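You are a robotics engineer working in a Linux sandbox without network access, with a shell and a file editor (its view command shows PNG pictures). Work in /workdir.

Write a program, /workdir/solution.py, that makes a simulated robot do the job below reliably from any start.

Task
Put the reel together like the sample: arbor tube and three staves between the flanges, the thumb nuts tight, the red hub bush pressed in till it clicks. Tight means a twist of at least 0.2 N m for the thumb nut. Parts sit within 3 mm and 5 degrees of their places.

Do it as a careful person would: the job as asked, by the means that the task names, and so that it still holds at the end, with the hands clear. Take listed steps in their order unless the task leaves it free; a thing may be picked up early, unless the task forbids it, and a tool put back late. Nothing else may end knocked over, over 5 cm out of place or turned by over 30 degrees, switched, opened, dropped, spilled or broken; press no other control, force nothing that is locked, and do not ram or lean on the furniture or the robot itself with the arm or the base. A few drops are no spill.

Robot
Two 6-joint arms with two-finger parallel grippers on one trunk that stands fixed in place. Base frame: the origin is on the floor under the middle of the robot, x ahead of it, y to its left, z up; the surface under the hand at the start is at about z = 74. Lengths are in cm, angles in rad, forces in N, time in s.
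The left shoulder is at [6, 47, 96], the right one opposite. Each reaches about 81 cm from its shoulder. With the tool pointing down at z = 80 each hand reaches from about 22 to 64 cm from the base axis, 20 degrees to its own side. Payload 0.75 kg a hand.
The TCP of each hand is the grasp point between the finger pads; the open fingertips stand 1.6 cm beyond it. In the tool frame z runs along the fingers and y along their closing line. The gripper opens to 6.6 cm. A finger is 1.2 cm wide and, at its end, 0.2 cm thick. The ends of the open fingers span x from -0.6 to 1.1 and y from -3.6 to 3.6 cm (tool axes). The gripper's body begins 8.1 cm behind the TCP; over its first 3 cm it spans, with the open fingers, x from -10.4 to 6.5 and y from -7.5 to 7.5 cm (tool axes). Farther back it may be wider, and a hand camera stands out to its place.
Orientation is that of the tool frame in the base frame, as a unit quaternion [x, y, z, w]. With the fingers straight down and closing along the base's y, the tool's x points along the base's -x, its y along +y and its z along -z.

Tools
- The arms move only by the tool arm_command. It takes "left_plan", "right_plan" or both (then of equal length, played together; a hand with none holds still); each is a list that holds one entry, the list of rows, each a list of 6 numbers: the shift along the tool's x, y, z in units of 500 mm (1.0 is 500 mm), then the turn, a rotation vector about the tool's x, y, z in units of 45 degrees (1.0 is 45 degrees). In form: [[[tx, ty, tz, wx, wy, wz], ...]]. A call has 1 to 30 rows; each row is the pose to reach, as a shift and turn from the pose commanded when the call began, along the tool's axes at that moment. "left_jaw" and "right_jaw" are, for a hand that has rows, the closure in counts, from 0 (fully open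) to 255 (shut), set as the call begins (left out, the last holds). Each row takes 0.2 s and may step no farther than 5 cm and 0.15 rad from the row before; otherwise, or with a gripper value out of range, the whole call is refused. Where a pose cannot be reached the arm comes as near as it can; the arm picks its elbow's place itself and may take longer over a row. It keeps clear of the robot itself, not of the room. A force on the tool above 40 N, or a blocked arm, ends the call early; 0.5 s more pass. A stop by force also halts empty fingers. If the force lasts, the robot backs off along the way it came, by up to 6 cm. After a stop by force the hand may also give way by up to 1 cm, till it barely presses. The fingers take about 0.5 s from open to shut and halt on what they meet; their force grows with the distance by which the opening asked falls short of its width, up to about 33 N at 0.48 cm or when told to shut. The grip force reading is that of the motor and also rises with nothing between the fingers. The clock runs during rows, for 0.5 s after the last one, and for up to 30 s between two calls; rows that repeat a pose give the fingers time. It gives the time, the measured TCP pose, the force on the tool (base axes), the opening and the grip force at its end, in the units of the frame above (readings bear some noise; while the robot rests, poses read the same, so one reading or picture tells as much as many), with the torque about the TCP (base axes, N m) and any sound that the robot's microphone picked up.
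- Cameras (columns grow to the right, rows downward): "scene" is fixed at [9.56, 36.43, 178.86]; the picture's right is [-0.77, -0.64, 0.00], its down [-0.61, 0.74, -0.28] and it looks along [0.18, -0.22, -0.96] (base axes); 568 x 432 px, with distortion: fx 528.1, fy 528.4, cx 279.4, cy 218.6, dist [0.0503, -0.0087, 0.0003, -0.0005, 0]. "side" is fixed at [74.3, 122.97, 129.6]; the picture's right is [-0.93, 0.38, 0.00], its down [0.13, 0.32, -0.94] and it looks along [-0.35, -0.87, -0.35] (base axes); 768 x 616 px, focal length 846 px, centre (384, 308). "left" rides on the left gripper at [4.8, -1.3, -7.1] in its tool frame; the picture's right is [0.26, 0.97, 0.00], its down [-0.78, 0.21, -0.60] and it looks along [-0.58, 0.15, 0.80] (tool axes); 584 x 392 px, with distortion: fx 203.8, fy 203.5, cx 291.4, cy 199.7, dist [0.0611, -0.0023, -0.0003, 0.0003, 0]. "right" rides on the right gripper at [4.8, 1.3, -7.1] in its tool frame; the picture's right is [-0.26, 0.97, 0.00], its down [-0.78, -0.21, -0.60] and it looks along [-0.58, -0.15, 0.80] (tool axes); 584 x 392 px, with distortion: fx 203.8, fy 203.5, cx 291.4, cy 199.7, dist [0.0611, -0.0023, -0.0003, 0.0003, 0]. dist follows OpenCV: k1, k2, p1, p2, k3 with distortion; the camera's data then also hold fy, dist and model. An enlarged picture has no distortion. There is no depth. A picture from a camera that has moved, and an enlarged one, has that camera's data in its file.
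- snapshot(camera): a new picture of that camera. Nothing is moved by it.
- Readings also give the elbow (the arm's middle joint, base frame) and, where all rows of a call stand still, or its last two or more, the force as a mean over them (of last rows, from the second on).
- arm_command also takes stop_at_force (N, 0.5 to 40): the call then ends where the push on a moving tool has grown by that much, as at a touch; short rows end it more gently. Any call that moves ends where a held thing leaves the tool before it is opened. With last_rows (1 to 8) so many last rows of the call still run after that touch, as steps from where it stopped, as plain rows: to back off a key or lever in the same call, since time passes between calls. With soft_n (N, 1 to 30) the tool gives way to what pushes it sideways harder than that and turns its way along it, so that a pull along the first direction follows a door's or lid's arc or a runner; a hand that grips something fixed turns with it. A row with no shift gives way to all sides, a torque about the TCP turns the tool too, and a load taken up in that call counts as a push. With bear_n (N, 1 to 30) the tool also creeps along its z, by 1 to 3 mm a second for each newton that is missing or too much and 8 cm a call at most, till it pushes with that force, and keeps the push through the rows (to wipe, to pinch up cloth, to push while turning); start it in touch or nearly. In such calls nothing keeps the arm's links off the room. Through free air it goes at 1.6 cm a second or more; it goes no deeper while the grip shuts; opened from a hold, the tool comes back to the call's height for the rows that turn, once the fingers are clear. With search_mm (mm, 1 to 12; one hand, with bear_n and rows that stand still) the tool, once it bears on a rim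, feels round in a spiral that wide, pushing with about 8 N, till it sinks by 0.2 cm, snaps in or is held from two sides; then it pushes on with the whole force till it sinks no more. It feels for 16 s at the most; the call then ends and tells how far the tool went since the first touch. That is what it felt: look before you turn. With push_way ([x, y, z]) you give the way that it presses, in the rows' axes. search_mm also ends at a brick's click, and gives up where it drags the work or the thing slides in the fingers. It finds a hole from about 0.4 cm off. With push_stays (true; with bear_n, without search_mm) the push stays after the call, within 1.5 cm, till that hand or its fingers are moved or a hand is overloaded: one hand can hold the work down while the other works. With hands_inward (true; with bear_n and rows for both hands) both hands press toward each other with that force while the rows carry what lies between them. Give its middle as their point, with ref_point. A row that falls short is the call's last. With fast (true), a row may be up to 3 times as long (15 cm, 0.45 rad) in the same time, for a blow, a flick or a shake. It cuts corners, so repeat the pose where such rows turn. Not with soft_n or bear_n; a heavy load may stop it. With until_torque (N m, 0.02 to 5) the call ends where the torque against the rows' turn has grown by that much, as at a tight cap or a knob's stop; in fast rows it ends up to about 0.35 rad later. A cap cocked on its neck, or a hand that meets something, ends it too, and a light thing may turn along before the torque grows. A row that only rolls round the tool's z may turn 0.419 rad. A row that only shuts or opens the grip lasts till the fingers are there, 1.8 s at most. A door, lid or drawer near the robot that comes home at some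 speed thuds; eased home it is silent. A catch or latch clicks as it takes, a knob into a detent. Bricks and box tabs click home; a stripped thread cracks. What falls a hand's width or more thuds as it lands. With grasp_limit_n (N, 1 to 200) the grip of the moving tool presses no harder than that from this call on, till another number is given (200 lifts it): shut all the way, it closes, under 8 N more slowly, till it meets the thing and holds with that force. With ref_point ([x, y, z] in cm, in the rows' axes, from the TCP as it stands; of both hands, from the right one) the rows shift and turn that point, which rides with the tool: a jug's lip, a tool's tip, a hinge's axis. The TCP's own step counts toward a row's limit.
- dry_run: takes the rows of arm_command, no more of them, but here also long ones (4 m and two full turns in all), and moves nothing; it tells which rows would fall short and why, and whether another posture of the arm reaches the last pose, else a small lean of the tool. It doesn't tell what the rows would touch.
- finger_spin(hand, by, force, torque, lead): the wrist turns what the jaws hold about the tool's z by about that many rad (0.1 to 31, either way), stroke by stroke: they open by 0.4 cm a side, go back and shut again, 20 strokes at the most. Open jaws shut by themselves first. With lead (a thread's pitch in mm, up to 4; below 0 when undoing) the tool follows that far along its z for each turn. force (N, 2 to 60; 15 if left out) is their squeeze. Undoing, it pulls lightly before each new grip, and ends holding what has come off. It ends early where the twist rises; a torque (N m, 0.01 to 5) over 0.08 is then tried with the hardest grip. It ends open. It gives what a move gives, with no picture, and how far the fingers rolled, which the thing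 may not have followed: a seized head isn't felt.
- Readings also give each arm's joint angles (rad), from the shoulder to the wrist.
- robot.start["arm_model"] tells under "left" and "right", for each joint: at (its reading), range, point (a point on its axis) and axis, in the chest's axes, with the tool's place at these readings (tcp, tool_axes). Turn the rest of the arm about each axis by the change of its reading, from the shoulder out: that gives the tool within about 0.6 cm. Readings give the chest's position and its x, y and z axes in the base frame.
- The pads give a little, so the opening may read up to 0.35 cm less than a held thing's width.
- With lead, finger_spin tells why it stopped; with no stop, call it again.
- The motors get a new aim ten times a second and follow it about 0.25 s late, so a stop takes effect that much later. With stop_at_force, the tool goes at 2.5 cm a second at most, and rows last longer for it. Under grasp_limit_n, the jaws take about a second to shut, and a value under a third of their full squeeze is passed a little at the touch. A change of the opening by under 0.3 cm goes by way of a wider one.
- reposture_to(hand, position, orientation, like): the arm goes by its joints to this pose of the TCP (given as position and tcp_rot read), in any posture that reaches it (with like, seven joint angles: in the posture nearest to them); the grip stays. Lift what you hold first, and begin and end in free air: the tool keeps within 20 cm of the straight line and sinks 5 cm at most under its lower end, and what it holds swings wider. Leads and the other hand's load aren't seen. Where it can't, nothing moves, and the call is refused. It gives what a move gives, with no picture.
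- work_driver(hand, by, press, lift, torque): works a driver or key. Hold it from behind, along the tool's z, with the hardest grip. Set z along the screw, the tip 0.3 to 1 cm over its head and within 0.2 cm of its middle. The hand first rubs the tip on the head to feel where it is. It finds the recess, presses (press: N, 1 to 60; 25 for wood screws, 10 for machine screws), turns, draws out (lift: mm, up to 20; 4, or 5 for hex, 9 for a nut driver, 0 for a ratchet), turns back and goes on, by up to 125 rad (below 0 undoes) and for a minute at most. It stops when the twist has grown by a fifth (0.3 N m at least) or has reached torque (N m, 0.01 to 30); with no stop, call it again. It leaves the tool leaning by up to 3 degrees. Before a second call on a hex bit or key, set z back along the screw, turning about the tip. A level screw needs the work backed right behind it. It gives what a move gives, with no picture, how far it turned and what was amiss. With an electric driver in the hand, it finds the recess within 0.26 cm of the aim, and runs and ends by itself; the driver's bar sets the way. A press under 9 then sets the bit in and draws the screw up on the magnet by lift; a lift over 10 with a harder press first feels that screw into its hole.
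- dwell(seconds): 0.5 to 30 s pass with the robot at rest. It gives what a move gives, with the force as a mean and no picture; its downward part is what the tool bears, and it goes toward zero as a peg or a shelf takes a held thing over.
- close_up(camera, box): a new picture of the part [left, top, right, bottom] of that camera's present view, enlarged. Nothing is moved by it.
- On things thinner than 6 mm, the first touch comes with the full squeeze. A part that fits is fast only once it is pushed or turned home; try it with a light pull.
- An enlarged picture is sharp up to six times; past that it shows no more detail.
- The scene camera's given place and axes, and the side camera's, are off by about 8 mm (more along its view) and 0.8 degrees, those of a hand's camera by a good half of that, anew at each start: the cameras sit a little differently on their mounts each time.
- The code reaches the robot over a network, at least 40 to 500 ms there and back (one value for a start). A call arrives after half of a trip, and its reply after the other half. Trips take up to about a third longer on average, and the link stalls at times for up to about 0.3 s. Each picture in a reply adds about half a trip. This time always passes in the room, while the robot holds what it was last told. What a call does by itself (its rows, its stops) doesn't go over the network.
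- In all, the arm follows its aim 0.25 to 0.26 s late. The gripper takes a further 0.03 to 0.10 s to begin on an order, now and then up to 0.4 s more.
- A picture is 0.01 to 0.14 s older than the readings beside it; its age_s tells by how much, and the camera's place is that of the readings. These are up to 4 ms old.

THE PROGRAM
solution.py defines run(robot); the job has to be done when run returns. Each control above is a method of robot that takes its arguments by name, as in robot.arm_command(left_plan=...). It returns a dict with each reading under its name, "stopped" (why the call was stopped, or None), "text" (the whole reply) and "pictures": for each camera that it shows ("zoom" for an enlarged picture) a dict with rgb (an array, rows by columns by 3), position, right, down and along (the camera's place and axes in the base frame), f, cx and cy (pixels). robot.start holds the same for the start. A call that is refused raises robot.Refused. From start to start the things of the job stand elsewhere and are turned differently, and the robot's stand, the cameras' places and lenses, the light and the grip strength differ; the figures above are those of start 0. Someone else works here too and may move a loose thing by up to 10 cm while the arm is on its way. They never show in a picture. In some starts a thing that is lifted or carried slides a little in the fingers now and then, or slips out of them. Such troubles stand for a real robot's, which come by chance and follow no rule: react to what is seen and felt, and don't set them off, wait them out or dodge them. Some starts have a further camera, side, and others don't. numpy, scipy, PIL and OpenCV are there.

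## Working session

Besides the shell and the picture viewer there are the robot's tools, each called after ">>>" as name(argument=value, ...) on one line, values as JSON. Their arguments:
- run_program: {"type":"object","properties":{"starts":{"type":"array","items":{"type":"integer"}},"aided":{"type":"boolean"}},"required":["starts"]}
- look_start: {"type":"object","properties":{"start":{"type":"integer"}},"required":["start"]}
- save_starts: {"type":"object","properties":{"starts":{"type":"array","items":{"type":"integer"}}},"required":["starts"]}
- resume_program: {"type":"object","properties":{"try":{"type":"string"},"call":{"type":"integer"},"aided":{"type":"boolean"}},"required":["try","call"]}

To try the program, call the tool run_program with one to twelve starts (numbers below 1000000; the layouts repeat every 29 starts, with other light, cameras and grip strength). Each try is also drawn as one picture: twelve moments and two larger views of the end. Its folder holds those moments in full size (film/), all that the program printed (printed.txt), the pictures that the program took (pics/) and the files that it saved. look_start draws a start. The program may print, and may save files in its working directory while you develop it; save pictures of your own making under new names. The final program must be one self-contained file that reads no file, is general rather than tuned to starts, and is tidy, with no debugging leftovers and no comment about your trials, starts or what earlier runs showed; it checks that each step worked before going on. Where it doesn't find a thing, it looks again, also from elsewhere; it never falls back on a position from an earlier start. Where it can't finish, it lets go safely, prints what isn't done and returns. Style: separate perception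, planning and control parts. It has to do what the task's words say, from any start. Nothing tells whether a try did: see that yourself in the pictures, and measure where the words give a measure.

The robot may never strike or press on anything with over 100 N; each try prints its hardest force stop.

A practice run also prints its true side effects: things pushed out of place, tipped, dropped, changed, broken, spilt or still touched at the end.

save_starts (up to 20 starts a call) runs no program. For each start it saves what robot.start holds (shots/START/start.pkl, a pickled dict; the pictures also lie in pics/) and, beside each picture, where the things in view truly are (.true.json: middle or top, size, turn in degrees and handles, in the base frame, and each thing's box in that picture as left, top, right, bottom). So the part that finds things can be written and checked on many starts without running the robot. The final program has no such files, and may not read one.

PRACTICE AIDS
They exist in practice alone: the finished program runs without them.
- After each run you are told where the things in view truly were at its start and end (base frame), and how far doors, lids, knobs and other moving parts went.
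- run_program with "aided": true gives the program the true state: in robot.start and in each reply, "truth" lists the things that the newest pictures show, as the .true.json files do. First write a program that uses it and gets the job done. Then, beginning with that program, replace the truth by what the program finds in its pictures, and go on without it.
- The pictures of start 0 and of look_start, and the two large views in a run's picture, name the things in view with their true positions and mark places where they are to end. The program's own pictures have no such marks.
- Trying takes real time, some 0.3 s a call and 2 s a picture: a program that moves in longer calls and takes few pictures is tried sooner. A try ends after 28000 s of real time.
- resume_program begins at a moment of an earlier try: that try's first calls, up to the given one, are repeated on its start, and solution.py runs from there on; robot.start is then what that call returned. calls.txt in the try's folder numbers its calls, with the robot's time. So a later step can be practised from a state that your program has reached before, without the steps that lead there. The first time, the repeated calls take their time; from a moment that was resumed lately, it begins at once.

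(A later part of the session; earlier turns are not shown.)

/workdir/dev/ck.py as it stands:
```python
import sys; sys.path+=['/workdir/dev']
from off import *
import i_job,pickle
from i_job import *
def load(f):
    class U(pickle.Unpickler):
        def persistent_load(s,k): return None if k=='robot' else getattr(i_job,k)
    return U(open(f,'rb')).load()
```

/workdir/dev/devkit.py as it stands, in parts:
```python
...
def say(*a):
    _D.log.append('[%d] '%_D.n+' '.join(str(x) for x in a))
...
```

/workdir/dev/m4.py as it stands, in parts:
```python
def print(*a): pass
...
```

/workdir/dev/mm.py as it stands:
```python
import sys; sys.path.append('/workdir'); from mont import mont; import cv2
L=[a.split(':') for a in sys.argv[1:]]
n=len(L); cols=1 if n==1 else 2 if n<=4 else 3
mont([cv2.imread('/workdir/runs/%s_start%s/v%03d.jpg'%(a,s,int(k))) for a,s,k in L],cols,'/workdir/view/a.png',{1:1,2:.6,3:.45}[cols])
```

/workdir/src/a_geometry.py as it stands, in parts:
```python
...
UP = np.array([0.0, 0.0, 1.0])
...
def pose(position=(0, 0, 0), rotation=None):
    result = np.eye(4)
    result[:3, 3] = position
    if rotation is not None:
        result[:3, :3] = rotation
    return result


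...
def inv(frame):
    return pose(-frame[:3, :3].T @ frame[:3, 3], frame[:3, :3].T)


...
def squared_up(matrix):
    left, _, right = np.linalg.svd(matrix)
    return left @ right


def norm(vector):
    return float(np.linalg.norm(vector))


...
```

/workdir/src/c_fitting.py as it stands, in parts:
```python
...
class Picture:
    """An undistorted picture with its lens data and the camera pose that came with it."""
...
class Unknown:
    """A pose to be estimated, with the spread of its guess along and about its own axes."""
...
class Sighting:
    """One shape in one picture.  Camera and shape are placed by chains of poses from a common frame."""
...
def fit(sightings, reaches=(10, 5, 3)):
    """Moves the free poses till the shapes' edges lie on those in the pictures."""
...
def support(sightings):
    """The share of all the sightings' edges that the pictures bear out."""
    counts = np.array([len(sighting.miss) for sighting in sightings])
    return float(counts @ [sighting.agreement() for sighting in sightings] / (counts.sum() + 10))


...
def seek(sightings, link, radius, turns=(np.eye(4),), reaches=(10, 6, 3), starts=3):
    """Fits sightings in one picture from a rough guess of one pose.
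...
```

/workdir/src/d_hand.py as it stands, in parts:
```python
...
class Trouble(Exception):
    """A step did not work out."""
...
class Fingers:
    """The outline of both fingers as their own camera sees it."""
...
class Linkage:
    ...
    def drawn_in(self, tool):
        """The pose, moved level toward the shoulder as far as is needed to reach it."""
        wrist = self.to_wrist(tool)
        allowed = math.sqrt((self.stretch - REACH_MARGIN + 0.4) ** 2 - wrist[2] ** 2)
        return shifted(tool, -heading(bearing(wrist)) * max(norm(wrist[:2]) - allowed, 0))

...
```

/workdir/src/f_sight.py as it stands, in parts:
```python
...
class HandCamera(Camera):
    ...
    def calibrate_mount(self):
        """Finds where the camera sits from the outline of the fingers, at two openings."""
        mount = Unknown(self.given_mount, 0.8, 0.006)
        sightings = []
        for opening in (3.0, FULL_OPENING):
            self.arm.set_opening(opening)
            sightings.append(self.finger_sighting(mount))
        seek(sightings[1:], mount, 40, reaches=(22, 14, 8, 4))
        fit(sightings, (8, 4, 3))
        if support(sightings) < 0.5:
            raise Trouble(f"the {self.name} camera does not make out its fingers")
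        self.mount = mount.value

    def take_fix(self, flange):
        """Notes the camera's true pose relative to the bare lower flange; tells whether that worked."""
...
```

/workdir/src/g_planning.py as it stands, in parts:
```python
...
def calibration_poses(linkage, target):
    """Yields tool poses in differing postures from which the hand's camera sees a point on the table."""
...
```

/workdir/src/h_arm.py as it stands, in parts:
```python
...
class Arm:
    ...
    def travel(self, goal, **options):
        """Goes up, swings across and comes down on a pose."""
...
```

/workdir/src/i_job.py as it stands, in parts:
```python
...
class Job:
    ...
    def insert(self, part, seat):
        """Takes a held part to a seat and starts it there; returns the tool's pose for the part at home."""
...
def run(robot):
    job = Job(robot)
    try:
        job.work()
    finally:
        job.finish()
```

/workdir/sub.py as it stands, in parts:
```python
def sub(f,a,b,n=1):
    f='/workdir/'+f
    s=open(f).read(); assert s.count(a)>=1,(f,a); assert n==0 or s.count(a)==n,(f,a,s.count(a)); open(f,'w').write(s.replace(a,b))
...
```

View /workdir/view/a.png

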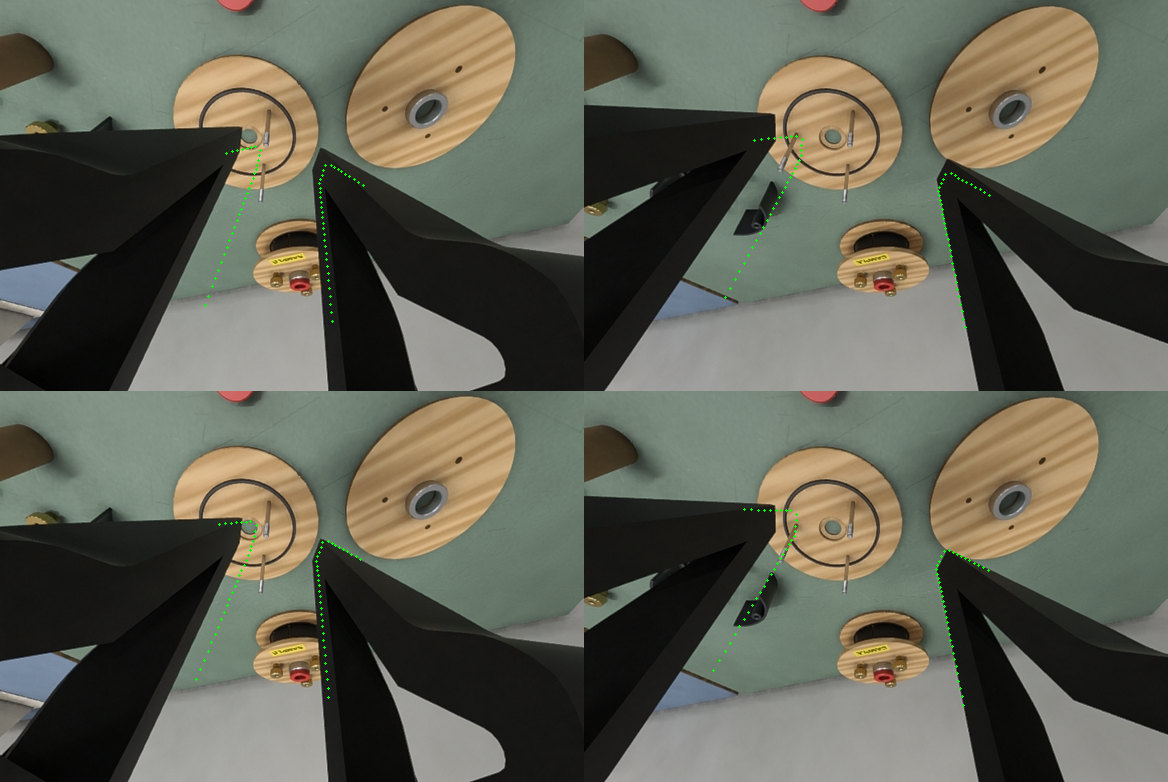

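```bash
cd /workdir && cat src/i_job.py
```

```text
from g_planning import *
from h_arm import *
# ======================================================================
# Control: the job
# ======================================================================

STROKE = 2.7
# Twist read at the wrist for a tight nut: the 0.2 N m asked for, the wrist's own friction and a margin.
TIGHT = 0.35
# Tries in a row that may fail to bring the job any further.
PATIENCE = 9


def latched(sounds):
    """Tells whether a catch was heard to take, and not heard to let go again."""
    return max(sounds.rfind("snap"), sounds.rfind("click")) > sounds.rfind("pop")


class Job:
    """Puts the reel together, step by step."""

    def __init__(self, robot):
        self.robot = robot
        self.right, self.left = self.arms = [Arm(robot, side) for side in ("right", "left")]
        self.cameras = {arm: HandCamera(robot, arm) for arm in self.arms}
        self.scene, self.bench = Camera(robot, "scene"), Bench()
        self.calibrated = self.shaken = False
        self.watched_reel = None

    def arm_for(self, shape):
        return self.left if shape in (UPPER, BUSH) else self.right

    def other(self, arm):
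        return self.left if arm is self.right else self.right

    def use(self, arm):
        """Parks every arm but the given one."""
        for other in self.arms:
            if other is not arm:
                other.park()

    def overviews(self):
        """Yields cameras with pictures of the table: the scene camera, then each hand's from several places."""
        self.use(None)
        overview = self.scene.shoot()
        self.bench.find_table(overview)
        yield self.scene, overview
        for arm, camera in self.cameras.items():
            self.use(arm)
            for tool in lookouts(arm.linkage):
                arm.travel(tool, opening=FULL_OPENING)
                yield camera, camera.shoot()

    def locate_reel(self):
        """Returns the camera that has found the lower flange, and where."""
        for camera, overview in self.overviews():
            if self.bench.find_reel(camera, overview):
                return camera, self.bench.reel.pose
        raise Trouble("the lower flange is not to be seen")

    def take_stock(self):
        """Finds the reel and all parts that are not yet fast on it anew."""
        bench, seen = self.bench, False
        bench.parts = bench.seated()
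        for camera, overview in self.overviews():
            seen = bench.find_reel(camera, overview) or seen
            if seen and bench.find_parts(camera, overview):
                break
        say("STOCK", [(p.shape.name[-4:], *p.centre.round(1).tolist(), round(tilt_of(p.pose), 2)) for p in bench.all_parts() if not p.fast])
        truth()
        if not seen:
            raise Trouble("the reel is not to be seen")

    def prepare(self):
        """Calibrates the arms and the cameras on the bare lower flange."""
        _, before = self.locate_reel()
        self.calibrate(self.left, 2.0)
        self.calibrate(self.right, 0.3)
        measured = self.bench.reel.pose
        camera, after = self.locate_reel()
        if camera is self.scene:
            if norm(gap(after, before)[:3]) > 0.6:
                raise Trouble("the lower flange has been moved")
            camera.offset += gap(measured, after)[:3]
        self.calibrated = True
        self.take_stock()

    def calibrate(self, arm, doubt):
        """Finds the errors of an arm and its camera; the flange may be off by about the doubt."""
        self.use(arm)
        camera, flange = self.cameras[arm], self.bench.reel.pose
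        camera.fixes = []
        for number, tool in enumerate(calibration_poses(arm.linkage, flange[:3, 3])):
            arm.travel(arm.linkage.drawn_in(tool))
            if number == 0:
                camera.calibrate_mount()
            if camera.take_fix(self.bench.reel.pose):
                self.bench.move_reel(camera.calibrate_arm(flange, doubt))
        say(arm.side, len(camera.fixes), "off", (arm.linkage.offsets * 1000).round(), "base", arm.linkage.base.round(2), "mount", gap(camera.mount, camera.given_mount).round(3), self.bench.reel.centre.round(2))
        if len(camera.fixes) < 4:
            raise Trouble(f"the {arm.side} camera does not make out the lower flange")

    def observe(self, arm, part, doubt=2.0):
        camera = self.cameras[arm]
        if part is self.bench.reel:
            self.bench.view_reel(camera.shoot(), doubt=doubt)
        else:
            self.bench.refresh(camera.shoot(), part, doubt)

    def grasp(self, arm, part, hold):
        """Closes the fingers on a part, after two looks at it on the way."""
        self.use(arm)
        arm.linkage.tried.append(part.pose @ hold.tool)
        top = apply(part.pose, part.shape.hull)[:, 2].max()
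        hover = max(top - apply(part.pose @ hold.tool, PINCH)[2], 0.8) + 2.0
        arm.travel(raised(part.pose @ hold.tool, hover), opening=hold.opening)
        self.observe(arm, part)
        arm.home_in(raised(part.pose @ hold.tool, hover - 0.7), (hold.opening - hold.width) / 7)
        arm.glide(part.pose @ hold.tool, 0.8)
        if norm(arm.miss(part.pose @ hold.tool, PINCH)) > 1.5:
            raise Trouble(f"the hand does not get to the {part.shape.name}")
        self.observe(arm, part, 0.7)
        arm.home_in(part.pose @ hold.tool, 0.08)
        say("grasp miss", arm.miss(part.pose @ hold.tool, PINCH).round(2))
        arm.set_opening(0)
        say("width", arm.opening, hold.width, arm.reading("grip_force"))
        if not -0.5 < arm.opening - hold.width < 0.3 or arm.opening < 0.15:
            raise Trouble(f"the fingers missed the {part.shape.name}")
        arm.linkage.tried.clear()

    def pick(self, arm, part, hold):
        self.grasp(arm, part, hold)
        grip = inv(arm.tool) @ part.pose
        part.grip = shifted(grip, [0, -apply(grip @ hold.tool, PINCH)[1], 0])
        part.hand, part.source, arm.held = arm, part.pose, part
        arm.glide(raised(arm.tool, 3), 1.0)

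    def release(self, arm, play):
        """Takes the push off, opens the fingers a little and draws them up."""
        part, arm.held = arm.held, None
        if part:
            part.pose, part.grip = arm.tool @ part.grip, None
        arm.press(0)
        arm.set_opening(arm.opening + play)
        arm.glide(raised(arm.tool, 4.5), 0.8)

    def put_down(self, part, place):
        """Sets a held part down in a pose and lets go."""
        arm = part.hand
        arm.travel(raised(place @ inv(part.grip), 2.0))
        view_grip(self.cameras[arm].shoot(), part, 0.3)
        arm.glide(raised(place @ inv(part.grip), -0.1), 0.4, free=False)
        self.release(arm, 1.4)
        part.pose = place

    def set_aside(self, part, reel_goal):
        """Moves a loose part to where it is out of the way and handier; if it is hemmed in, a neighbour of it."""
        near = [other for other in self.bench.parts if other.loose and norm(other.centre - part.centre) < 14]
        for other in sorted(near, key=lambda other: norm(other.centre - part.centre)):
            user = self.arm_for(other.shape)
            for arm in (user, self.other(user)):
                plan = plan_move(self.bench, other, arm.linkage, user.linkage, reel_goal)
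                if plan.hold:
                    say("move", other.shape.name, round(tilt_of(other.pose), 2), round(tilt_of(plan.place), 2), plan.place[:3, 3].round(), plan.hold.width)
                    self.pick(arm, other, plan.hold)
                    self.put_down(other, plan.place)
                    self.observe(arm, other)
                    return
        raise Trouble(f"the {part.shape.name} cannot be reached")

    def drag_reel(self, goal):
        """Slides the reel over the table to a goal, or half the way there."""
        bench = self.bench
        for arm, share in itertools.product(self.arms, (1.0, 0.5)):
            shift = share * (goal[:3, 3] - bench.reel.pose[:3, 3]) * [1, 1, 0]
            cost, hold = plan_drag(arm.linkage, bench, shift)
            if cost < math.inf:
                self.grasp(arm, bench.reel, hold)
                grip = inv(arm.tool) @ bench.reel.pose
                arm.glide(shifted(arm.tool, shift), 0.7, free=False)
                bench.move_reel(arm.tool @ grip)
                self.release(arm, 1.6)
                bench.view_reel(self.cameras[arm].shoot(), doubt=3.0, twist=1.05)
                return
        raise Trouble("the reel cannot be reached")

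    def bring_reel(self):
        """Draws the reel to where both arms can work on it."""
        linkages = (self.right.linkage, self.left.linkage)
        for _ in range(4):
            if work_margin(*linkages, self.bench.reel.pose) > 0 and self.bench.from_edge(self.bench.reel.centre) > 5.8:
                return
            goal, blockers = plan_work_spot(self.bench, *linkages)
            say("work spot", goal[:2, 3], [p.shape.name for p in blockers])
            for part in blockers:
                self.set_aside(part, goal)
            self.drag_reel(goal)
        raise Trouble("the reel did not come within reach")

    def fetch(self, shape):
        """Picks up a loose part in a hold that suits its seat."""
        bench, arm = self.bench, self.arm_for(shape)
        for _ in range(5):
            parts = sorted((part for part in bench.of_shape(shape) if part.loose),
                           key=lambda part: norm(part.centre - arm.linkage.shoulder))
            if not parts:
                raise Trouble(f"no loose {shape.name} is to be seen")
            parts = [part for part in parts if norm((part.centre - bench.reel.centre)[:2]) < LOWER.radius + 2] or parts
            for part in parts:
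                plan = plan_fitting(arm.linkage, bench, part, bench.reel.pose, bench.all_parts(part))
                if plan.hold and part.standing:
                    self.pick(arm, part, plan.hold)
                    return part
            self.set_aside(parts[0], bench.reel.pose)
        raise Trouble(f"there is no way to take the {shape.name} to the reel")

    def aim(self, part, seat, doubt=0.5, twist=0.0, slip=0.3):
        """Looks at the reel and at a held part; returns the tool's pose that would put the part on a seat.

        The upper flange hides the rods from the hand that holds it, so the other hand watches it.
        """
        if part.shape is UPPER:
            view_grip(self.watch_reel(), part, slip)
            return self.watched_reel @ seat @ inv(part.grip)
        picture = self.cameras[part.hand].shoot()
        view_grip(picture, part, slip)
        return self.bench.view_reel(picture, doubt, twist, [part]) @ seat @ inv(part.grip)

    def watch_reel(self):
        """A picture of the whole reel, taken by the right hand from beside it."""
        arm, reel = self.right, self.bench.reel
        stance = watching_pose(arm.linkage, reel.pose)
        if norm(gap(stance, arm.tool)) > 3:
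            arm.travel(stance, opening=FULL_OPENING)
        return self.cameras[arm].shoot(reel.centre + 5 * UP, 13)

    def choose_seat(self, part):
        """The free seat that a held part is easiest to bring to, turned to suit the hand."""
        bench, arm = self.bench, part.hand
        loose = [other for other in bench.parts if other.loose]
        places = [bench.reel.pose @ seat for seat in bench.free_seats(part.shape)]
        cost, place = best_stance(arm.linkage, part.shape, places, inv(part.grip), 0.0, arm.opening, loose)
        if cost == math.inf:
            raise Trouble(f"the {part.shape.name} cannot be brought to its seat")
        return inv(bench.reel.pose) @ place

    def insert(self, part, seat):
        """Takes a held part to a seat and starts it there; returns the tool's pose for the part at home."""
        arm, entry = part.hand, ENTRY[part.shape]
        depth = 0.55 if part.shape is NUT else 0.8
        lower_end = part.shape.middle - seat[2, 2] * part.shape.middle
        arm.travel(raised(self.bench.reel.pose @ seat @ inv(part.grip), entry + 2.2))
        home = self.aim(part, seat, doubt=2.0, twist=0.1)
        arm.home_in(raised(home, entry + 0.8), 0.15, apply(part.grip, lower_end))
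        for attempt in range(10):
            home = shifted(self.aim(part, seat), heading(2.4 * attempt) * 0.03 * max(attempt - 2, 0))
            arm.home_in(raised(home, entry + 0.35), 0.06, apply(part.grip, lower_end))
            say("over", arm.miss(raised(home, entry), apply(part.grip, lower_end)).round(2))
            arm.glide(raised(home, entry - depth), 0.2, free=False)
            say("down", arm.miss(raised(home, entry), apply(part.grip, lower_end)).round(2), arm.reading("wrist_force"))
            home = self.aim(part, seat)
            short = -arm.miss(home, apply(part.grip, lower_end))
            say("seen", part.shape.name, (short - UP * entry).round(2), gap(arm.tool, home)[3:].round(3))
            if short[2] < entry - 0.3 and norm(short[:2]) < 0.35 and tilt_of(arm.tool @ inv(home)) < max(
                    SEAT_LEEWAY[part.shape].turn / 2, 0.06):
                return home
            arm.glide(raised(arm.tool, 0.9), 0.3)
        raise Trouble(f"the {part.shape.name} does not go in")

    def set_in(self, part, seat):
        """Lowers a held part onto its seat, lets go and checks how it sits."""
        arm = part.hand
        arm.sounds = ""
        home = self.insert(part, seat)
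        if part.shape is STAVE:
            arm.glide(raised(home, 1.2), 0.4, free=False)
            home = self.aim(part, seat, slip=0.08)
            arm.glide(raised(home, 0.6), 0.3, free=False)
        arm.glide(raised(home, -0.3), 0.3, free=False)
        say("home", arm.miss(home, part.grip[:3, 3]).round(2), arm.reading("wrist_force"))
        self.release(arm, 0.9)
        self.inspect(part, seat)
        part.fast = part.shape is not BUSH or latched(arm.sounds)

    def inspect(self, part, seat, **doubts):
        """Checks from beside the reel that a part sits in its place."""
        self.use(self.right)
        self.bench.check_seat(self.watch_reel(), part, seat, **doubts)
        if part not in self.bench.parts:
            raise Trouble(f"the {part.shape.name} is not on the reel")
        if part.seat is None:
            raise Misjudged(f"the {part.shape.name} sits askew")

    def centre_on(self, part, height, tolerance):
        """Brings the right hand's axis over a part on the reel, the fingertips a height over its seat."""
        arm = self.right
        reel = self.bench.view_reel(self.cameras[arm].shoot(), doubt=1.0)
        goal = tool_pose(apply(reel @ part.seat, UP * height), azimuth_of(arm.tool), held_at=TIPS)
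        say("centre", arm.miss(goal, TIPS).round(2))
        arm.home_in(goal, tolerance, TIPS)

    def start_nut(self, nut, seat):
        arm = self.right
        arm.glide(raised(self.insert(nut, seat), 0.65), 0.2, free=False)
        nut.seat, nut.grip, arm.held = seat, None, None
        self.run_down(nut, 4)

    def run_down(self, nut, least):
        """Spins a nut down its rod till the twist rises, bearing down on it so that the reel does not turn along."""
        arm, snug = self.right, False
        for stroke in range(11):
            arm.press(0)
            arm.set_opening(3.6)
            arm.roll(-STROKE - arm.joints[5])
            self.centre_on(nut, 1.0, 0.16)
            self.grip_nut()
            arm.press(6)
            snug = not arm.roll(STROKE - arm.joints[5], 0.2, until_torque=0.08) and stroke >= least
            say("stroke", arm.twist, arm.opening, arm.reading("wrist_force"))
            if snug:
                break
        self.release(arm, 0.9)
        if not snug:
            self.bench.parts.remove(nut)
            raise Trouble("the thumb nut does not run down")
        self.inspect(nut, nut.seat, doubt=4.0, twist=0.9)

    def tighten(self, nut):
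        """Grips a nut deep in the fingers and turns it, bearing down so that the reel stays put."""
        arm, twists = self.right, []
        self.use(arm)
        toward = bearing(nut.centre - arm.linkage.shoulder)
        beside_hub = toward + wrap(bearing(nut.centre - self.bench.reel.centre) - toward, math.pi)
        arm.travel(tool_pose(apply(nut.pose, UP * 5.2), beside_hub + 0.35, held_at=TIPS), opening=3.6)
        for height in (3.8, 1.3, 0.4):
            self.centre_on(nut, height, 0.1)
        self.grip_nut()
        arm.press(8)
        while len(twists) < 9 and sum(twists[-2:]) < 2 * TIGHT + 0.08:
            arm.roll(0.12)
            twists.append(arm.twist)
        say("TWISTS", twists, arm.opening)
        nut.fast = sum(sorted(twists)[-2:]) > 2 * TIGHT
        if max(twists) < 0.2:
            self.run_down(nut, 0)
        else:
            self.release(arm, 1.1)
            self.bench.view_reel(self.cameras[arm].shoot(), doubt=3.0, twist=0.8)

    def grip_nut(self):
        self.right.set_opening(0)
        if not 1.95 < self.right.opening < 2.8:
            raise Trouble("the fingers missed the thumb nut")

    def press_home(self, bush):
        """Bears down on the bush with the fingertips, harder and harder, till it clicks."""
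        arm = self.right
        self.use(arm)
        toward = bearing(bush.centre - arm.linkage.shoulder)
        arm.travel(tool_pose(apply(bush.pose, UP * 6.0), toward, held_at=TIPS), opening=3.1)
        self.centre_on(bush, 4.0, 0.08)
        arm.sounds = ""
        arm.glide(raised(arm.tool, -1.8), 0.3, free=False)
        for force in (8, 14, 20, 26):
            arm.press(force)
            say("press", force, apply(arm.tool, TIPS).round(2), arm.reading("wrist_force"), arm.opening)
            if latched(arm.sounds):
                break
        self.release(arm, 0.0)
        self.inspect(bush, bush.seat)
        bush.fast = latched(arm.sounds)

    def fit(self, shape):
        """Takes a loose part to the reel and puts it on."""
        part = self.fetch(shape)
        if shape is UPPER:
            self.watched_reel = self.bench.view_reel(self.watch_reel(), twist=0.5)
        put_on = self.start_nut if shape is NUT else self.set_in
        put_on(part, self.choose_seat(part))

    def open_steps(self):
        """What is still to be done, in order: a description, a method and its argument."""
        steps = []
        for shape in SEATS:
            steps += [(f"fit the {shape.name}", self.fit, shape)] * len(self.bench.free_seats(shape))
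            for part in self.bench.seated(shape):
                if not part.fast:
                    steps.append((f"fasten the {shape.name}", self.fasten, part))
        return steps

    def fasten(self, part):
        """Makes a part fast that is already on its seat."""
        if part.shape is NUT:
            self.tighten(part)
        elif part.shape is BUSH:
            self.press_home(part)
        else:
            self.inspect(part, part.seat)
            part.fast = True

    def free_hands(self):
        """Puts back what a hand still holds and draws the fingers off the work."""
        for arm in self.arms:
            if arm.held and arm.opening > 0.15:
                self.put_down(arm.held, arm.held.source)
            elif arm.held or arm.tool[2, 3] < CLEAR_HEIGHT + 1:
                self.release(arm, 1.0)

    def work(self):
        """Does the open steps in turn; after any trouble it frees the hands and takes stock."""
        in_vain, least = 0, math.inf
        while steps := self.open_steps():
            left = sum(1 + (action == self.fit) for _, action, _ in steps)
            in_vain, least = (0, left) if left < least else (in_vain + 1, least)
            if in_vain > PATIENCE:
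                return
            checkpoint(self, f"{len(steps)} {self.shaken}")
            try:
                if self.shaken:
                    self.free_hands()
                if not self.calibrated:
                    self.prepare()
                elif self.shaken:
                    self.take_stock()
                self.shaken = False
                self.bring_reel()
                _, action, subject = self.open_steps()[0]
                action(subject)
                truth("lower", getattr(subject, "shape", subject).name.split()[-1])
            except (Trouble, ValueError, self.robot.Refused) as trouble:
                say("TROUBLE", trouble)
                print(f"Trouble: {trouble}")
                self.shaken = not isinstance(trouble, Misjudged)

    def finish(self):
        """Leaves the hands empty and clear, and tells what is not done."""
        for action in (self.free_hands, self.free_hands, self.right.park, self.left.park):
            with contextlib.suppress(Trouble, ValueError, self.robot.Refused):
                action()
        undone = [description for description, _, _ in self.open_steps()]
        say("RESULT", undone)
        print(f"Not done: {', '.join(undone)}." if undone else "The reel is put together.")


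def run(robot):
    job = Job(robot)
    try:
        job.work()
    finally:
        job.finish()
```

```bash
cd /workdir && sed -n 105,420p src/f_sight.py
```

```text
        def residuals(values):
            moved = adopt(values)
            misses = [weights @ gap(inv(moved @ seen) @ linkage.forward(joints) @ self.mount, np.eye(4))
                      for joints, seen, weights in self.fixes]
            drift = gap(linkage.forward(first), self.arm.nominal.forward(first))[:3] / 0.5
            return np.r_[np.concatenate(misses), drift, values / spreads]

        result = least_squares(residuals, np.zeros(12), loss="soft_l1", f_scale=2.0, x_scale="jac")
        say("  rms", result.fun[:-15].reshape(-1, 6).std(0).round(1))
        return adopt(result.x)


class Bench:
    """What is known of the parts and the table."""

    def __init__(self):
        self.reel, self.parts, self.table = None, [], None

    def all_parts(self, but=None):
        return [part for part in [self.reel] + self.parts if part is not but and part.grip is None]

    def of_shape(self, shape):
        return [part for part in self.parts if part.shape is shape]

    def seated(self, shape=None):
        return [part for part in self.parts if part.seat is not None and shape in (None, part.shape)]

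    def move_reel(self, place):
        self.reel.pose = upright(*place[:3, 3], yaw_of(place))
        for part in self.seated():
            part.pose = self.reel.pose @ part.seat

    def from_edge(self, point):
        return cv2.pointPolygonTest(self.table, (float(point[0]), float(point[1])), True)

    def flange_tops(self, but=None):
        """The middles of those faces of the flanges on which a part may come to lie."""
        flanges = self.of_shape(UPPER) + [self.reel] * (not self.seated(UPPER))
        return [apply(flange.pose, UP * PLATE) for flange in flanges if flange is not but]

    def level_under(self, part):
        return max([top[2] for top in self.flange_tops(part) if norm((top - part.centre)[:2]) < LOWER.radius] + [TABLE])

    def free_seats(self, shape):
        taken = [part.seat[:2, 3] for part in self.seated(shape)]
        return [seat for seat in SEATS[shape] if all(norm(seat[:2, 3] - other) > 2 for other in taken)]

    def missing(self, shape):
        return len(SEATS[shape]) - len(self.of_shape(shape))

    def find_table(self, overview):
        rim = cv2.convexHull(cv2.findNonZero(filled_hull(Colours(overview).table).astype(np.uint8)))[:, 0]
        self.table = np.array([overview.point_at(pixel, TABLE)[:2] for pixel in rim], np.float32)

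    def find_reel(self, camera, overview):
        """Looks for the lower flange, with what is on it by now; tells whether it was seen."""
        if self.seated():
            with contextlib.suppress(Trouble):
                self.view_reel(camera.shoot(self.reel.centre, 22), doubt=12, twist=math.pi)
                self.view_reel(camera.shoot(self.reel.centre + 6 * UP, 12), doubt=1, twist=math.pi)
                return True
            return False
        found = find(camera, overview, LOWER, 1, [])
        self.reel = found[0] if found else self.reel
        return bool(found)

    def find_parts(self, camera, overview):
        """Looks for the missing parts on the table, then on the flanges; tells whether all are known now."""
        for part in self.seated():
            if not part.fast:
                self.check_seat(camera.shoot(self.reel.centre + 5 * UP, 14), part, part.seat)
        for shape in (UPPER, BUSH, TUBE, STAVE, NUT):
            if self.missing(shape):
                self.parts += find(camera, overview, shape, self.missing(shape), self.all_parts())
        for shape in filter(self.missing, SEATS):
            for seat in self.free_seats(shape):
                if self.missing(shape):
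                    self.parts.append(Part(shape, self.reel.pose @ seat))
                    self.check_seat(camera.shoot(self.reel.centre + 5 * UP, 14), self.parts[-1], seat)
            for top in self.flange_tops():
                if self.missing(shape) and shape is not UPPER:
                    self.parts += find_on(camera, top, shape, self.all_parts())
        return not any(map(self.missing, SEATS))

    def refresh(self, picture, part, doubt=2.0):
        """Corrects the pose of a loose part from a picture taken close by."""
        sighting = resting_sighting(picture, part.shape, part.pose)
        near = [other for other in self.all_parts(part) if norm(other.centre - part.centre) < 25]
        seek([sighting] + bystanders(picture, near), sighting.place[0], doubt * picture.pixels_per_cm(part.centre),
             fan(UP, doubt / 10 if part.shape.period or not part.standing else 0, 0.05))
        score, place = likeness(sighting, Colours(picture)), settled(sighting, 0.8)
        show(picture, [sighting], f"refresh {part.shape.name} {score:.2f} {sighting.place[0].change().round(2)}")
        if score < 0.77:
            rival = identify(picture, part.shape, part.centre, self.level_under(part), near)
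            say("rival", rival[0])
            if rival[0] > max(score + 0.03, 0.58):
                score, place = rival
        if score < 0.52:
            raise Trouble(f"the {part.shape.name} is not where it was")
        turns = [(norm(gap(like, part.pose)[3:]), like) for like in part.shape.like_poses(place)]
        turn, part.pose = min(turns, key=lambda option: option[0])
        if turn > 0.35:
            raise Misjudged(f"the {part.shape.name} lies otherwise than it seemed")

    def reel_sightings(self, picture, link):
        camera = [Unknown(picture.pose)]
        return [Sighting(picture, camera, LOWER, [link])] + [
            Sighting(picture, camera, part.shape, [link, Unknown(part.seat, (0.05, 0.05, 0.02), (0.003, 0.003, 0.01))])
            for part in self.seated()]

    def view_reel(self, picture, doubt=2.0, twist=0.1, in_front=()):
        """Measures the reel, with some parts in front of it; returns its pose as this camera sees it."""
        link = Unknown(self.reel.pose, (doubt, doubt, 0.35), (0.005, 0.005, 0.02 + twist))
        sightings = self.reel_sightings(picture, link) + bystanders(picture, in_front)
        seek(sightings, link, doubt * picture.pixels_per_cm(self.reel.centre), starts=2)
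        score = seek(sightings, link, 2, fan(UP, twist, 0.035), (6, 3), 2 + int(twist))
        show(picture, sightings, f"reel {score:.2f} {link.change().round(3)} sd {link.doubt().round(3)} {[round(s.agreement(), 2) for s in sightings if s.used]}")
        if score < 0.5:
            raise Trouble("the reel is not where it was")
        foot = link.value[:3, 3]
        level = np.clip(foot[2], TABLE - 0.4, TABLE + 0.5)
        self.move_reel(pose(picture.point_at(picture.pixels_of(foot), level), link.value[:3, :3]))
        return link.value

    def fit_on_reel(self, picture, shape, reel_pose, place):
        """Sightings of the reel and, last, of a shape fitted from a place on it."""
        reel, middle, aside = Unknown(reel_pose, 0.3, 0.01), pose(shape.middle), SEAT_LEEWAY[shape].aside / 3
        sightings = self.reel_sightings(picture, reel)
        link = Unknown(place @ middle, (aside, aside, 0.3), (0.02, 0.02, 0.1 if shape.period else 0))
        sightings.append(Sighting(picture, sightings[0].camera, shape, [reel, link, Unknown(inv(middle))]))
        fit(sightings, (10, 6, 4, 3))
        return sightings

    def check_seat(self, picture, part, seat, **doubts):
        """Books a part as seated, as loose where it sits askew, or as missing where it is not there."""
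        leeway = SEAT_LEEWAY[part.shape]
        part.seat, part.pose = None, self.reel.pose @ seat
        reel = self.view_reel(picture, in_front=[part], **doubts)
        guesses = [seat @ upright(0, 0, height, yaw) for height in np.arange(0, leeway.above, 0.65)
                   for yaw in (np.linspace(-0.3, 0.3, 7) if part.shape is STAVE else [0])]
        with_it = max((self.fit_on_reel(picture, part.shape, reel, guess) for guess in guesses), key=merit)
        without = self.reel_sightings(picture, Unknown(reel))
        fit(without, (3,))
        own = with_it[-1]
        _, middle, _ = own.place
        off = np.maximum(np.abs(gap(middle.value, seat @ pose(part.shape.middle))) - middle.doubt(), 0)
        show(picture, [own], f"seat {part.shape.name} {own.agreement():.2f} {gap(middle.value, seat @ pose(part.shape.middle)).round(3)} sd {middle.doubt().round(3)} gain {(merit(with_it) - merit(without)) / (own.edges[:, 9].sum() + 1e-6):.2f}")
        part.pose = self.reel.pose @ chained(own.place[1:])
        if own.agreement() < 0.55 or merit(with_it) - merit(without) < 0.14 * own.edges[:, 9].sum():
            self.parts.remove(part)
        elif norm(off[:2]) < leeway.aside and off[2] < leeway.above and norm(off[3:]) < leeway.turn:
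            part.seat = seat


def view_grip(picture, part, slip):
    """Corrects how a part sits in a hand, where it may have slid by about so much."""
    tool = part.hand.tool
    cover_fingers(picture, part.hand)
    twist = 0.08 if part.shape.period else 0.0
    link = Unknown(tool @ pose(PINCH), (1.5 * slip, 0.1, 1.5 * slip), (0.02, slip / 2, twist))
    held = pose(-PINCH) @ part.grip
    sighting = Sighting(picture, [Unknown(picture.pose)], part.shape, [link, Unknown(held)])
    score = seek([sighting], link, 70 * slip, fan((0, 1, 0), slip, 0.04))
    if part.shape is STAVE:
        # A stave looks much the same when it is moved along its own arc.
        along_arc = fan(held[:3, 2], 0.15, 0.05, apply(held, (-ROD_CIRCLE, 0, 0)))
        score = seek([sighting], link, 0, along_arc, (6, 3), len(along_arc))
    show(picture, [sighting], f"grip {score:.2f} {link.change().round(3)} sd {link.doubt().round(3)}")
    if score > 0.4:
        part.grip = inv(tool) @ chained(sighting.place)
    part.pose = tool @ part.grip
```

```bash
cd /workdir && cat > dev/mount.py <<'E'
import sys; sys.path+=['/workdir/dev','/workdir/src','/workdir']
from ck import *
import json,os
from multiprocessing import Pool
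cv2.setNumThreads(1)
def pic(f):
    d=json.load(open(f)); d['rgb']=cv2.imread(f[:-4]+'png')[...,::-1]; return Picture(d)
def nominal(side):
    s=1 if side=='left' else -1
    return pose((4.8,-1.3*s,-7.1),squared_up(np.c_[[.26*s,.97,0],[-.78,.21*s,-.6],[-.58,.15*s,.8]]))
def cal(P,guess,mode):
    mount=Unknown(guess,0.8,0.006)
    S=[Sighting(p,[mount],Fingers(o),[]) for p,o in zip(P,(3.0,6.6))]
    if mode==0: seek(S[1:],mount,40,reaches=(22,14,8,4))
    else: seek(S[1:],mount,50,[pose(UP*d) for d in np.arange(-2,2.1,0.25)],(14,8,4),5)
    fit(S,(8,4,3)); return support(S),mount.value
def one(run):
    out=[]
    fs=[f for f in sorted(glob.glob(run+'/pics/*zoom.json'))[:40] if json.load(open(f))['f']<240 ]
    pairs=[(a,b) for a,b in zip(fs,fs[1:]) if norm(np.array(json.load(open(a))['position'])-json.load(open(b))['position'])<0.5 and int(b.split('/')[-1][:3])-int(a.split('/')[-1][:3])==2][:2]
    rng=np.random.default_rng(1)
    for side,pr in zip(('left','right'),pairs):
        if '149' in run and side=='right': continue
        P=[pic(f) for f in pr]
        s,best=cal(P,nominal(side),1)
        bad=[0,0]; 
        for k in range(4):
            g=pose(best[:3,3],nominal(side)[:3,:3])@pose(rng.normal(0,1,3)*[.55,.55,.9])
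            for m in(0,1):
                s2,v=cal(P,g,m); bad[m]+=norm(v[:3,3]-best[:3,3])>0.15
        out.append((run[-12:],side,round(s,2),(inv(nominal(side))@best)[:3,3].round(2).tolist(),[int(b) for b in bad]))
    return out
if __name__=='__main__':
    with Pool(os.cpu_count()) as p: R=sum(p.map(one,sorted(glob.glob('/workdir/runs/03[023]_*'))),[])
    for r in R:
        if r[2]<0.8 or r[4][1] or '149' in r[0]: print(r)
    print(len(R),np.sum([r[4] for r in R],0),np.std([r[3] for r in R],0),np.percentile([r[2] for r in R],[0,5,50]))
E
nproc; OMP_NUM_THREADS=1 python dev/mount.py
```

```text
2
('033_start149', 'left', 0.96, [0.58, 0.44, 1.43], [0, 0])
67 [21  0] [0.248 0.247 0.493] [0.83  0.873 0.93 ]
```

```bash
cd /workdir && cat > /tmp/e.py <<'E'
import sys; sys.path.insert(0,'/workdir'); from sub import *
sub('src/f_sight.py','''        """Finds where the camera sits from the outline of the fingers, at two openings."""''','''        """Finds where the camera sits from the outline of the fingers; tells whether that worked."""''')
sub('src/f_sight.py','''        seek(sightings[1:], mount, 40, reaches=(22, 14, 8, 4))
        fit(sightings, (8, 4, 3))
        if support(sightings) < 0.5:
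            raise Trouble(f"the {self.name} camera does not make out its fingers")
        self.mount = mount.value
''','''        along_view = [pose((0, 0, step / 4)) for step in range(-9, 10)]
        seek(sightings[1:], mount, 50, along_view, (14, 8, 4), 5)
        fit(sightings, (8, 4, 3))
        say("mount", support(sightings))
        if support(sightings) < 0.68:
            return False
        self.mount = mount.value
        return True
''')
sub('src/i_job.py','''        camera.fixes = []
        for number, tool in enumerate(calibration_poses(arm.linkage, flange[:3, 3])):
            arm.travel(arm.linkage.drawn_in(tool))
            if number == 0:
                camera.calibrate_mount()
            if camera.take_fix(self.bench.reel.pose):
''','''        camera.fixes, mount_known = [], False
        for tool in calibration_poses(arm.linkage, flange[:3, 3]):
            arm.travel(arm.linkage.drawn_in(tool))
            mount_known = mount_known or camera.calibrate_mount()
            if mount_known and camera.take_fix(self.bench.reel.pose):
''')
sub('src/i_job.py','''camera does not make out the lower flange")''','''camera does not make out its fingers or the lower flange")''')
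E
python /tmp/e.py; cat sub.py; ./L runs/033_start146 | awk -F'[][]' '$2>70 && $2<215' | cut -c1-190 | grep -v TRUE | head -70
```

```text
def sub(f,a,b,n=1):
    f='/workdir/'+f
    s=open(f).read(); assert s.count(a)>=1,(f,a); assert n==0 or s.count(a)==n,(f,a,s.count(a)); open(f,'w').write(s.replace(a,b))
def cut(f,a,b,new):
    f='/workdir/'+f
    s=open(f).read(); i=s.index(a); j=s.index(b,i+1) if b else len(s); open(f,'w').write(s[:i]+new+s[j:])
[74] v18 refresh arbor tube 0.90 [ 0. 0.11 -0.14 -0. 0. 0. ]
[76] v19 reel 0.90 [-0.066 0.072 0.104 -0.001 0.001 -0.011] [0.92]
[79] v20 reel 0.91 [-0.002 0.011 -0.013 -0.003 0.001 -0.001] [0.92]
[79] grasp miss [-0.03 0.07 -0.11]
[80] width 0.5 0.58 33.3
[86] v21 reel 0.92 [ 0.679 0.488 -0.032 -0.001 0.002 0.171] [0.94]
[88] v22 refresh arbor tube 0.89 [ 0.01 0.02 0.01 -0. 0. -0. ]
[91] v23 refresh arbor tube 0.93 [-0.01 -0.03 0.09 -0. 0. 0. ]
[92] grasp miss [-0.05 0.01 0.06]
[93] width 3.21 3.6 32.7
[96] v24 grip 0.77 [ 0.056 -0.079 -0.082 0.001 0. -0. ]
[96] v25 reel 0.94 [ 0.04 -0.035 -0.036 -0.001 -0. -0.001] [0.97]
[98] v26 grip 0.74 [ 0.213 0.054 -0.209 -0.025 0.037 0. ]
[98] v27 reel 0.95 [ 0.012 -0.005 -0.01 -0.001 0. 0.001] [0.98]
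[103] over [ 0.03 0.02 -0.27]
[104] down [-0.06 -0.06 -0.07] [-3.6, -5.6, 4.2]
[105] v28 grip 0.72 [ 0.216 0.02 -0.205 -0.006 0.039 0. ]
[105] v29 reel 0.93 [-0.016 -0.01 0.004 -0. 0.001 -0.001] [0.97]
[105] seen arbor tube [-0.24 -0.19 0.3 ] [-0.024 0.018 -0.004]
[107] v30 grip 0.63 [ 0.107 0.012 -0.096 -0.006 0.016 0. ]
[107] v31 reel 0.92 [ 0.006 0.019 -0.005 -0. 0.001 0.001] [0.95]
[113] over [-0.09 0.03 -0.4 ]
[114] down [-0.31 -0.37 -0.37] [-1.7, -2.5, 9.1]
[115] v32 grip 0.56 [ 0.137 0.016 -0.017 -0.03 0.152 0. ]
[115] v33 reel 0.94 [-0.024 -0.026 -0.005 0.001 0.001 0.001] [0.98]
[115] seen arbor tube [-0.3 -0.28 0.54] [-0.104 0.085 -0.003]
[117] v34 grip 0.56 [ 0.166 0.005 0.115 0.009 -0.022 -0. ]
[117] v35 reel 0.93 [ 0.022 0.03 -0.01 0.001 0.002 -0. ] [0.97]
[122] over [-0.04 0.04 -0.35]
[123] down [-0.25 -0.38 -0.25] [-1.2, -0.6, 7.0]
[124] v36 grip 0.55 [ 0.166 0.058 -0.086 -0.017 0.152 0. ]
[124] v37 reel 0.95 [-0.004 -0.006 0.025 -0. 0.001 -0. ] [0.98]
[124] seen arbor tube [-0.32 -0.3 0.51] [-0.112 0.077 -0.006]
[126] v38 grip 0.42 [ 0.016 -0.03 -0.322 -0.001 -0.046 0. ]
[126] v39 reel 0.94 [-0.001 0.033 0.003 -0.002 0.001 0.001] [0.97]
[132] over [-0.07 -0.1 -0.63]
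[133] down [-0.42 -0.67 -0.55] [-0.8, -2.6, 10.4]
[134] v40 grip 0.55 [ 0.561 0.092 -0.198 -0.014 0.158 0. ]
[134] v41 reel 0.94 [ 0.02 -0.047 -0.007 -0. 0.001 -0.003] [0.97]
[134] seen arbor tube [-0.39 -0.37 0.82] [-0.104 0.072 -0.011]
[136] v42 grip 0.45 [ 0.02 0.003 -0.133 -0. -0.072 -0. ]
[136] v43 reel 0.96 [-0.01 0.038 0.011 -0.002 0.002 -0. ] [0.99]
[142] over [-0.11 -0.19 -0.7 ]
[143] down [-0.44 -0.75 -0.58] [-1.0, -1.0, 7.7]
[144] v44 grip 0.47 [ 0.291 -0.018 -0.21 0.007 0.078 -0. ]
[144] v45 reel 0.95 [-0.023 0.004 0. -0.002 0.001 -0.001] [0.98]
[144] seen arbor tube [0.02 0.15 0.82] [-0.042 0.014 -0.008]
[146] v46 grip 0.42 [ 0.067 0.006 -0.052 0.002 0.01 -0. ]
[146] v47 reel 0.94 [-0.003 -0.017 -0.001 -0.003 0.001 0. ] [0.97]
[152] over [-0.12 -0.18 -0.63]
[153] down [-0.43 -0.63 -0.51] [-1.2, -2.6, 9.4]
[154] v48 grip 0.42 [ 0.214 0.034 -0.186 -0.013 0.045 0. ]
[154] v49 reel 0.94 [-0.026 0. 0.006 -0.002 0.002 -0.001] [0.98]
[154] seen arbor tube [0.14 0.26 0.72] [-0.006 0.018 0.002]
[156] v50 grip 0.48 [-0.016 0.047 0.057 -0.013 0.032 -0. ]
[156] v51 reel 0.94 [ 0.007 -0.006 0.019 -0.002 0.002 -0. ] [0.98]
[162] over [-0.09 -0.11 -0.57]
[163] down [-0.37 -0.54 -0.46] [-1.7, -4.0, 11.7]
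[164] v52 grip 0.41 [ 0.292 -0.062 -0.081 -0.007 0.039 -0. ]
[164] v53 reel 0.94 [-0.018 -0.019 -0.024 -0.002 0.002 0. ] [0.97]
[164] seen arbor tube [0.07 0.29 0.56] [-0.006 0.011 0.001]
[166] v54 grip 0.42 [-0.107 -0.013 0.162 -0.017 0.021 0. ]
[166] v55 reel 0.94 [-0.009 0.004 0.032 -0.003 0.002 -0. ] [0.98]
[168] sync right True [ 0. -0.02 0.01 -0. 0. 0. ]
[173] over [-0.05 -0.08 -0.45]
[174] down [-0.32 -0.58 -0.39] [-3.0, -3.7, 9.4]
[175] v56 grip 0.43 [ 0.176 -0.007 -0.039 -0.001 0.061 0. ]
[175] v57 reel 0.94 [-0.032 -0.092 0.044 -0.004 0.001 0.001] [0.97]
[175] seen arbor tube [-0.13 0.08 0.49] [-0.027 0.02 -0.003]
[177] v58 grip 0.39 [-0.113 0. 0.093 -0.013 -0.008 0. ]
```

```bash
cd /workdir && python dev/mm.py 033:146:23 033:146:24 033:146:26 033:146:28 033:146:32 033:146:40; ./L runs/033_start146 | awk -F'[][]' '$2>205 && $2<420' | cut -c1-190 | grep -E "width|TROUBLE|STOCK|TRUE|seen|move|seat" | cut -c1-250 | head -40
```

```text
[206] seen arbor tube [0.14 0.49 0.18] [-0.014 0.017 0.001]
[207] TROUBLE the arbor tube does not go in
[226] STOCK [('ange', 34.3, -4.2, 74.4, 0.0), ('ange', 47.6, 37.3, 74.4, 0.0), ('bush', 34.2, 14.9, 75.2, 0.0), ('tube', 47.6, -28.5, 77.6, 0.0), ('tave', 58.6, -22.2, 77
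[238] width 3.18 3.6 33.2
[248] seen arbor tube [-0.15 -0.23 0.26] [-0.026 0.016 -0.004]
[255] seen arbor tube [-0.31 -0.28 0.55] [-0.107 0.086 -0.013]
[263] seen arbor tube [-0.33 -0.3 0.54] [-0.102 0.069 -0.007]
[273] seen arbor tube [0.11 0.14 0.88] [-0.035 0.02 -0.007]
[283] seen arbor tube [0.13 0.38 1.01] [-0.039 0.024 -0.006]
[293] seen arbor tube [0.26 0.42 0.85] [-0.011 0.017 -0.002]
[303] seen arbor tube [0.1 0.36 0.68] [-0.006 0.009 -0.004]
[314] seen arbor tube [-0.03 0.13 0.5 ] [-0.01 0.012 -0.003]
[326] seen arbor tube [0.09 0.2 0.4 ] [-0.011 0.011 -0.001]
[343] seen arbor tube [0.21 0.34 0.25] [ 0.002 -0. 0.001]
[344] TROUBLE the arbor tube does not go in
[365] STOCK [('ange', 34.4, -4.0, 74.4, 0.0), ('ange', 47.6, 37.3, 74.4, 0.0), ('bush', 34.2, 14.9, 75.2, 0.0), ('tube', 50.3, -27.5, 77.6, 0.0), ('tave', 58.6, -22.2, 77
[378] width 3.13 3.6 32.4
[391] seen arbor tube [-0.16 0.04 -0.44] [ 0.015 0.012 -0.002]
[397] v121 seat arbor tube 0.65 [ 0.013 0.025 -0.071 -0.01 0.011 0. ] gain 0.34
[405] width 1.99 2.05 33.3
[414] seen stave [-0.09 -0.03 -0.93] [-0.002 0.002 -0.003]
```

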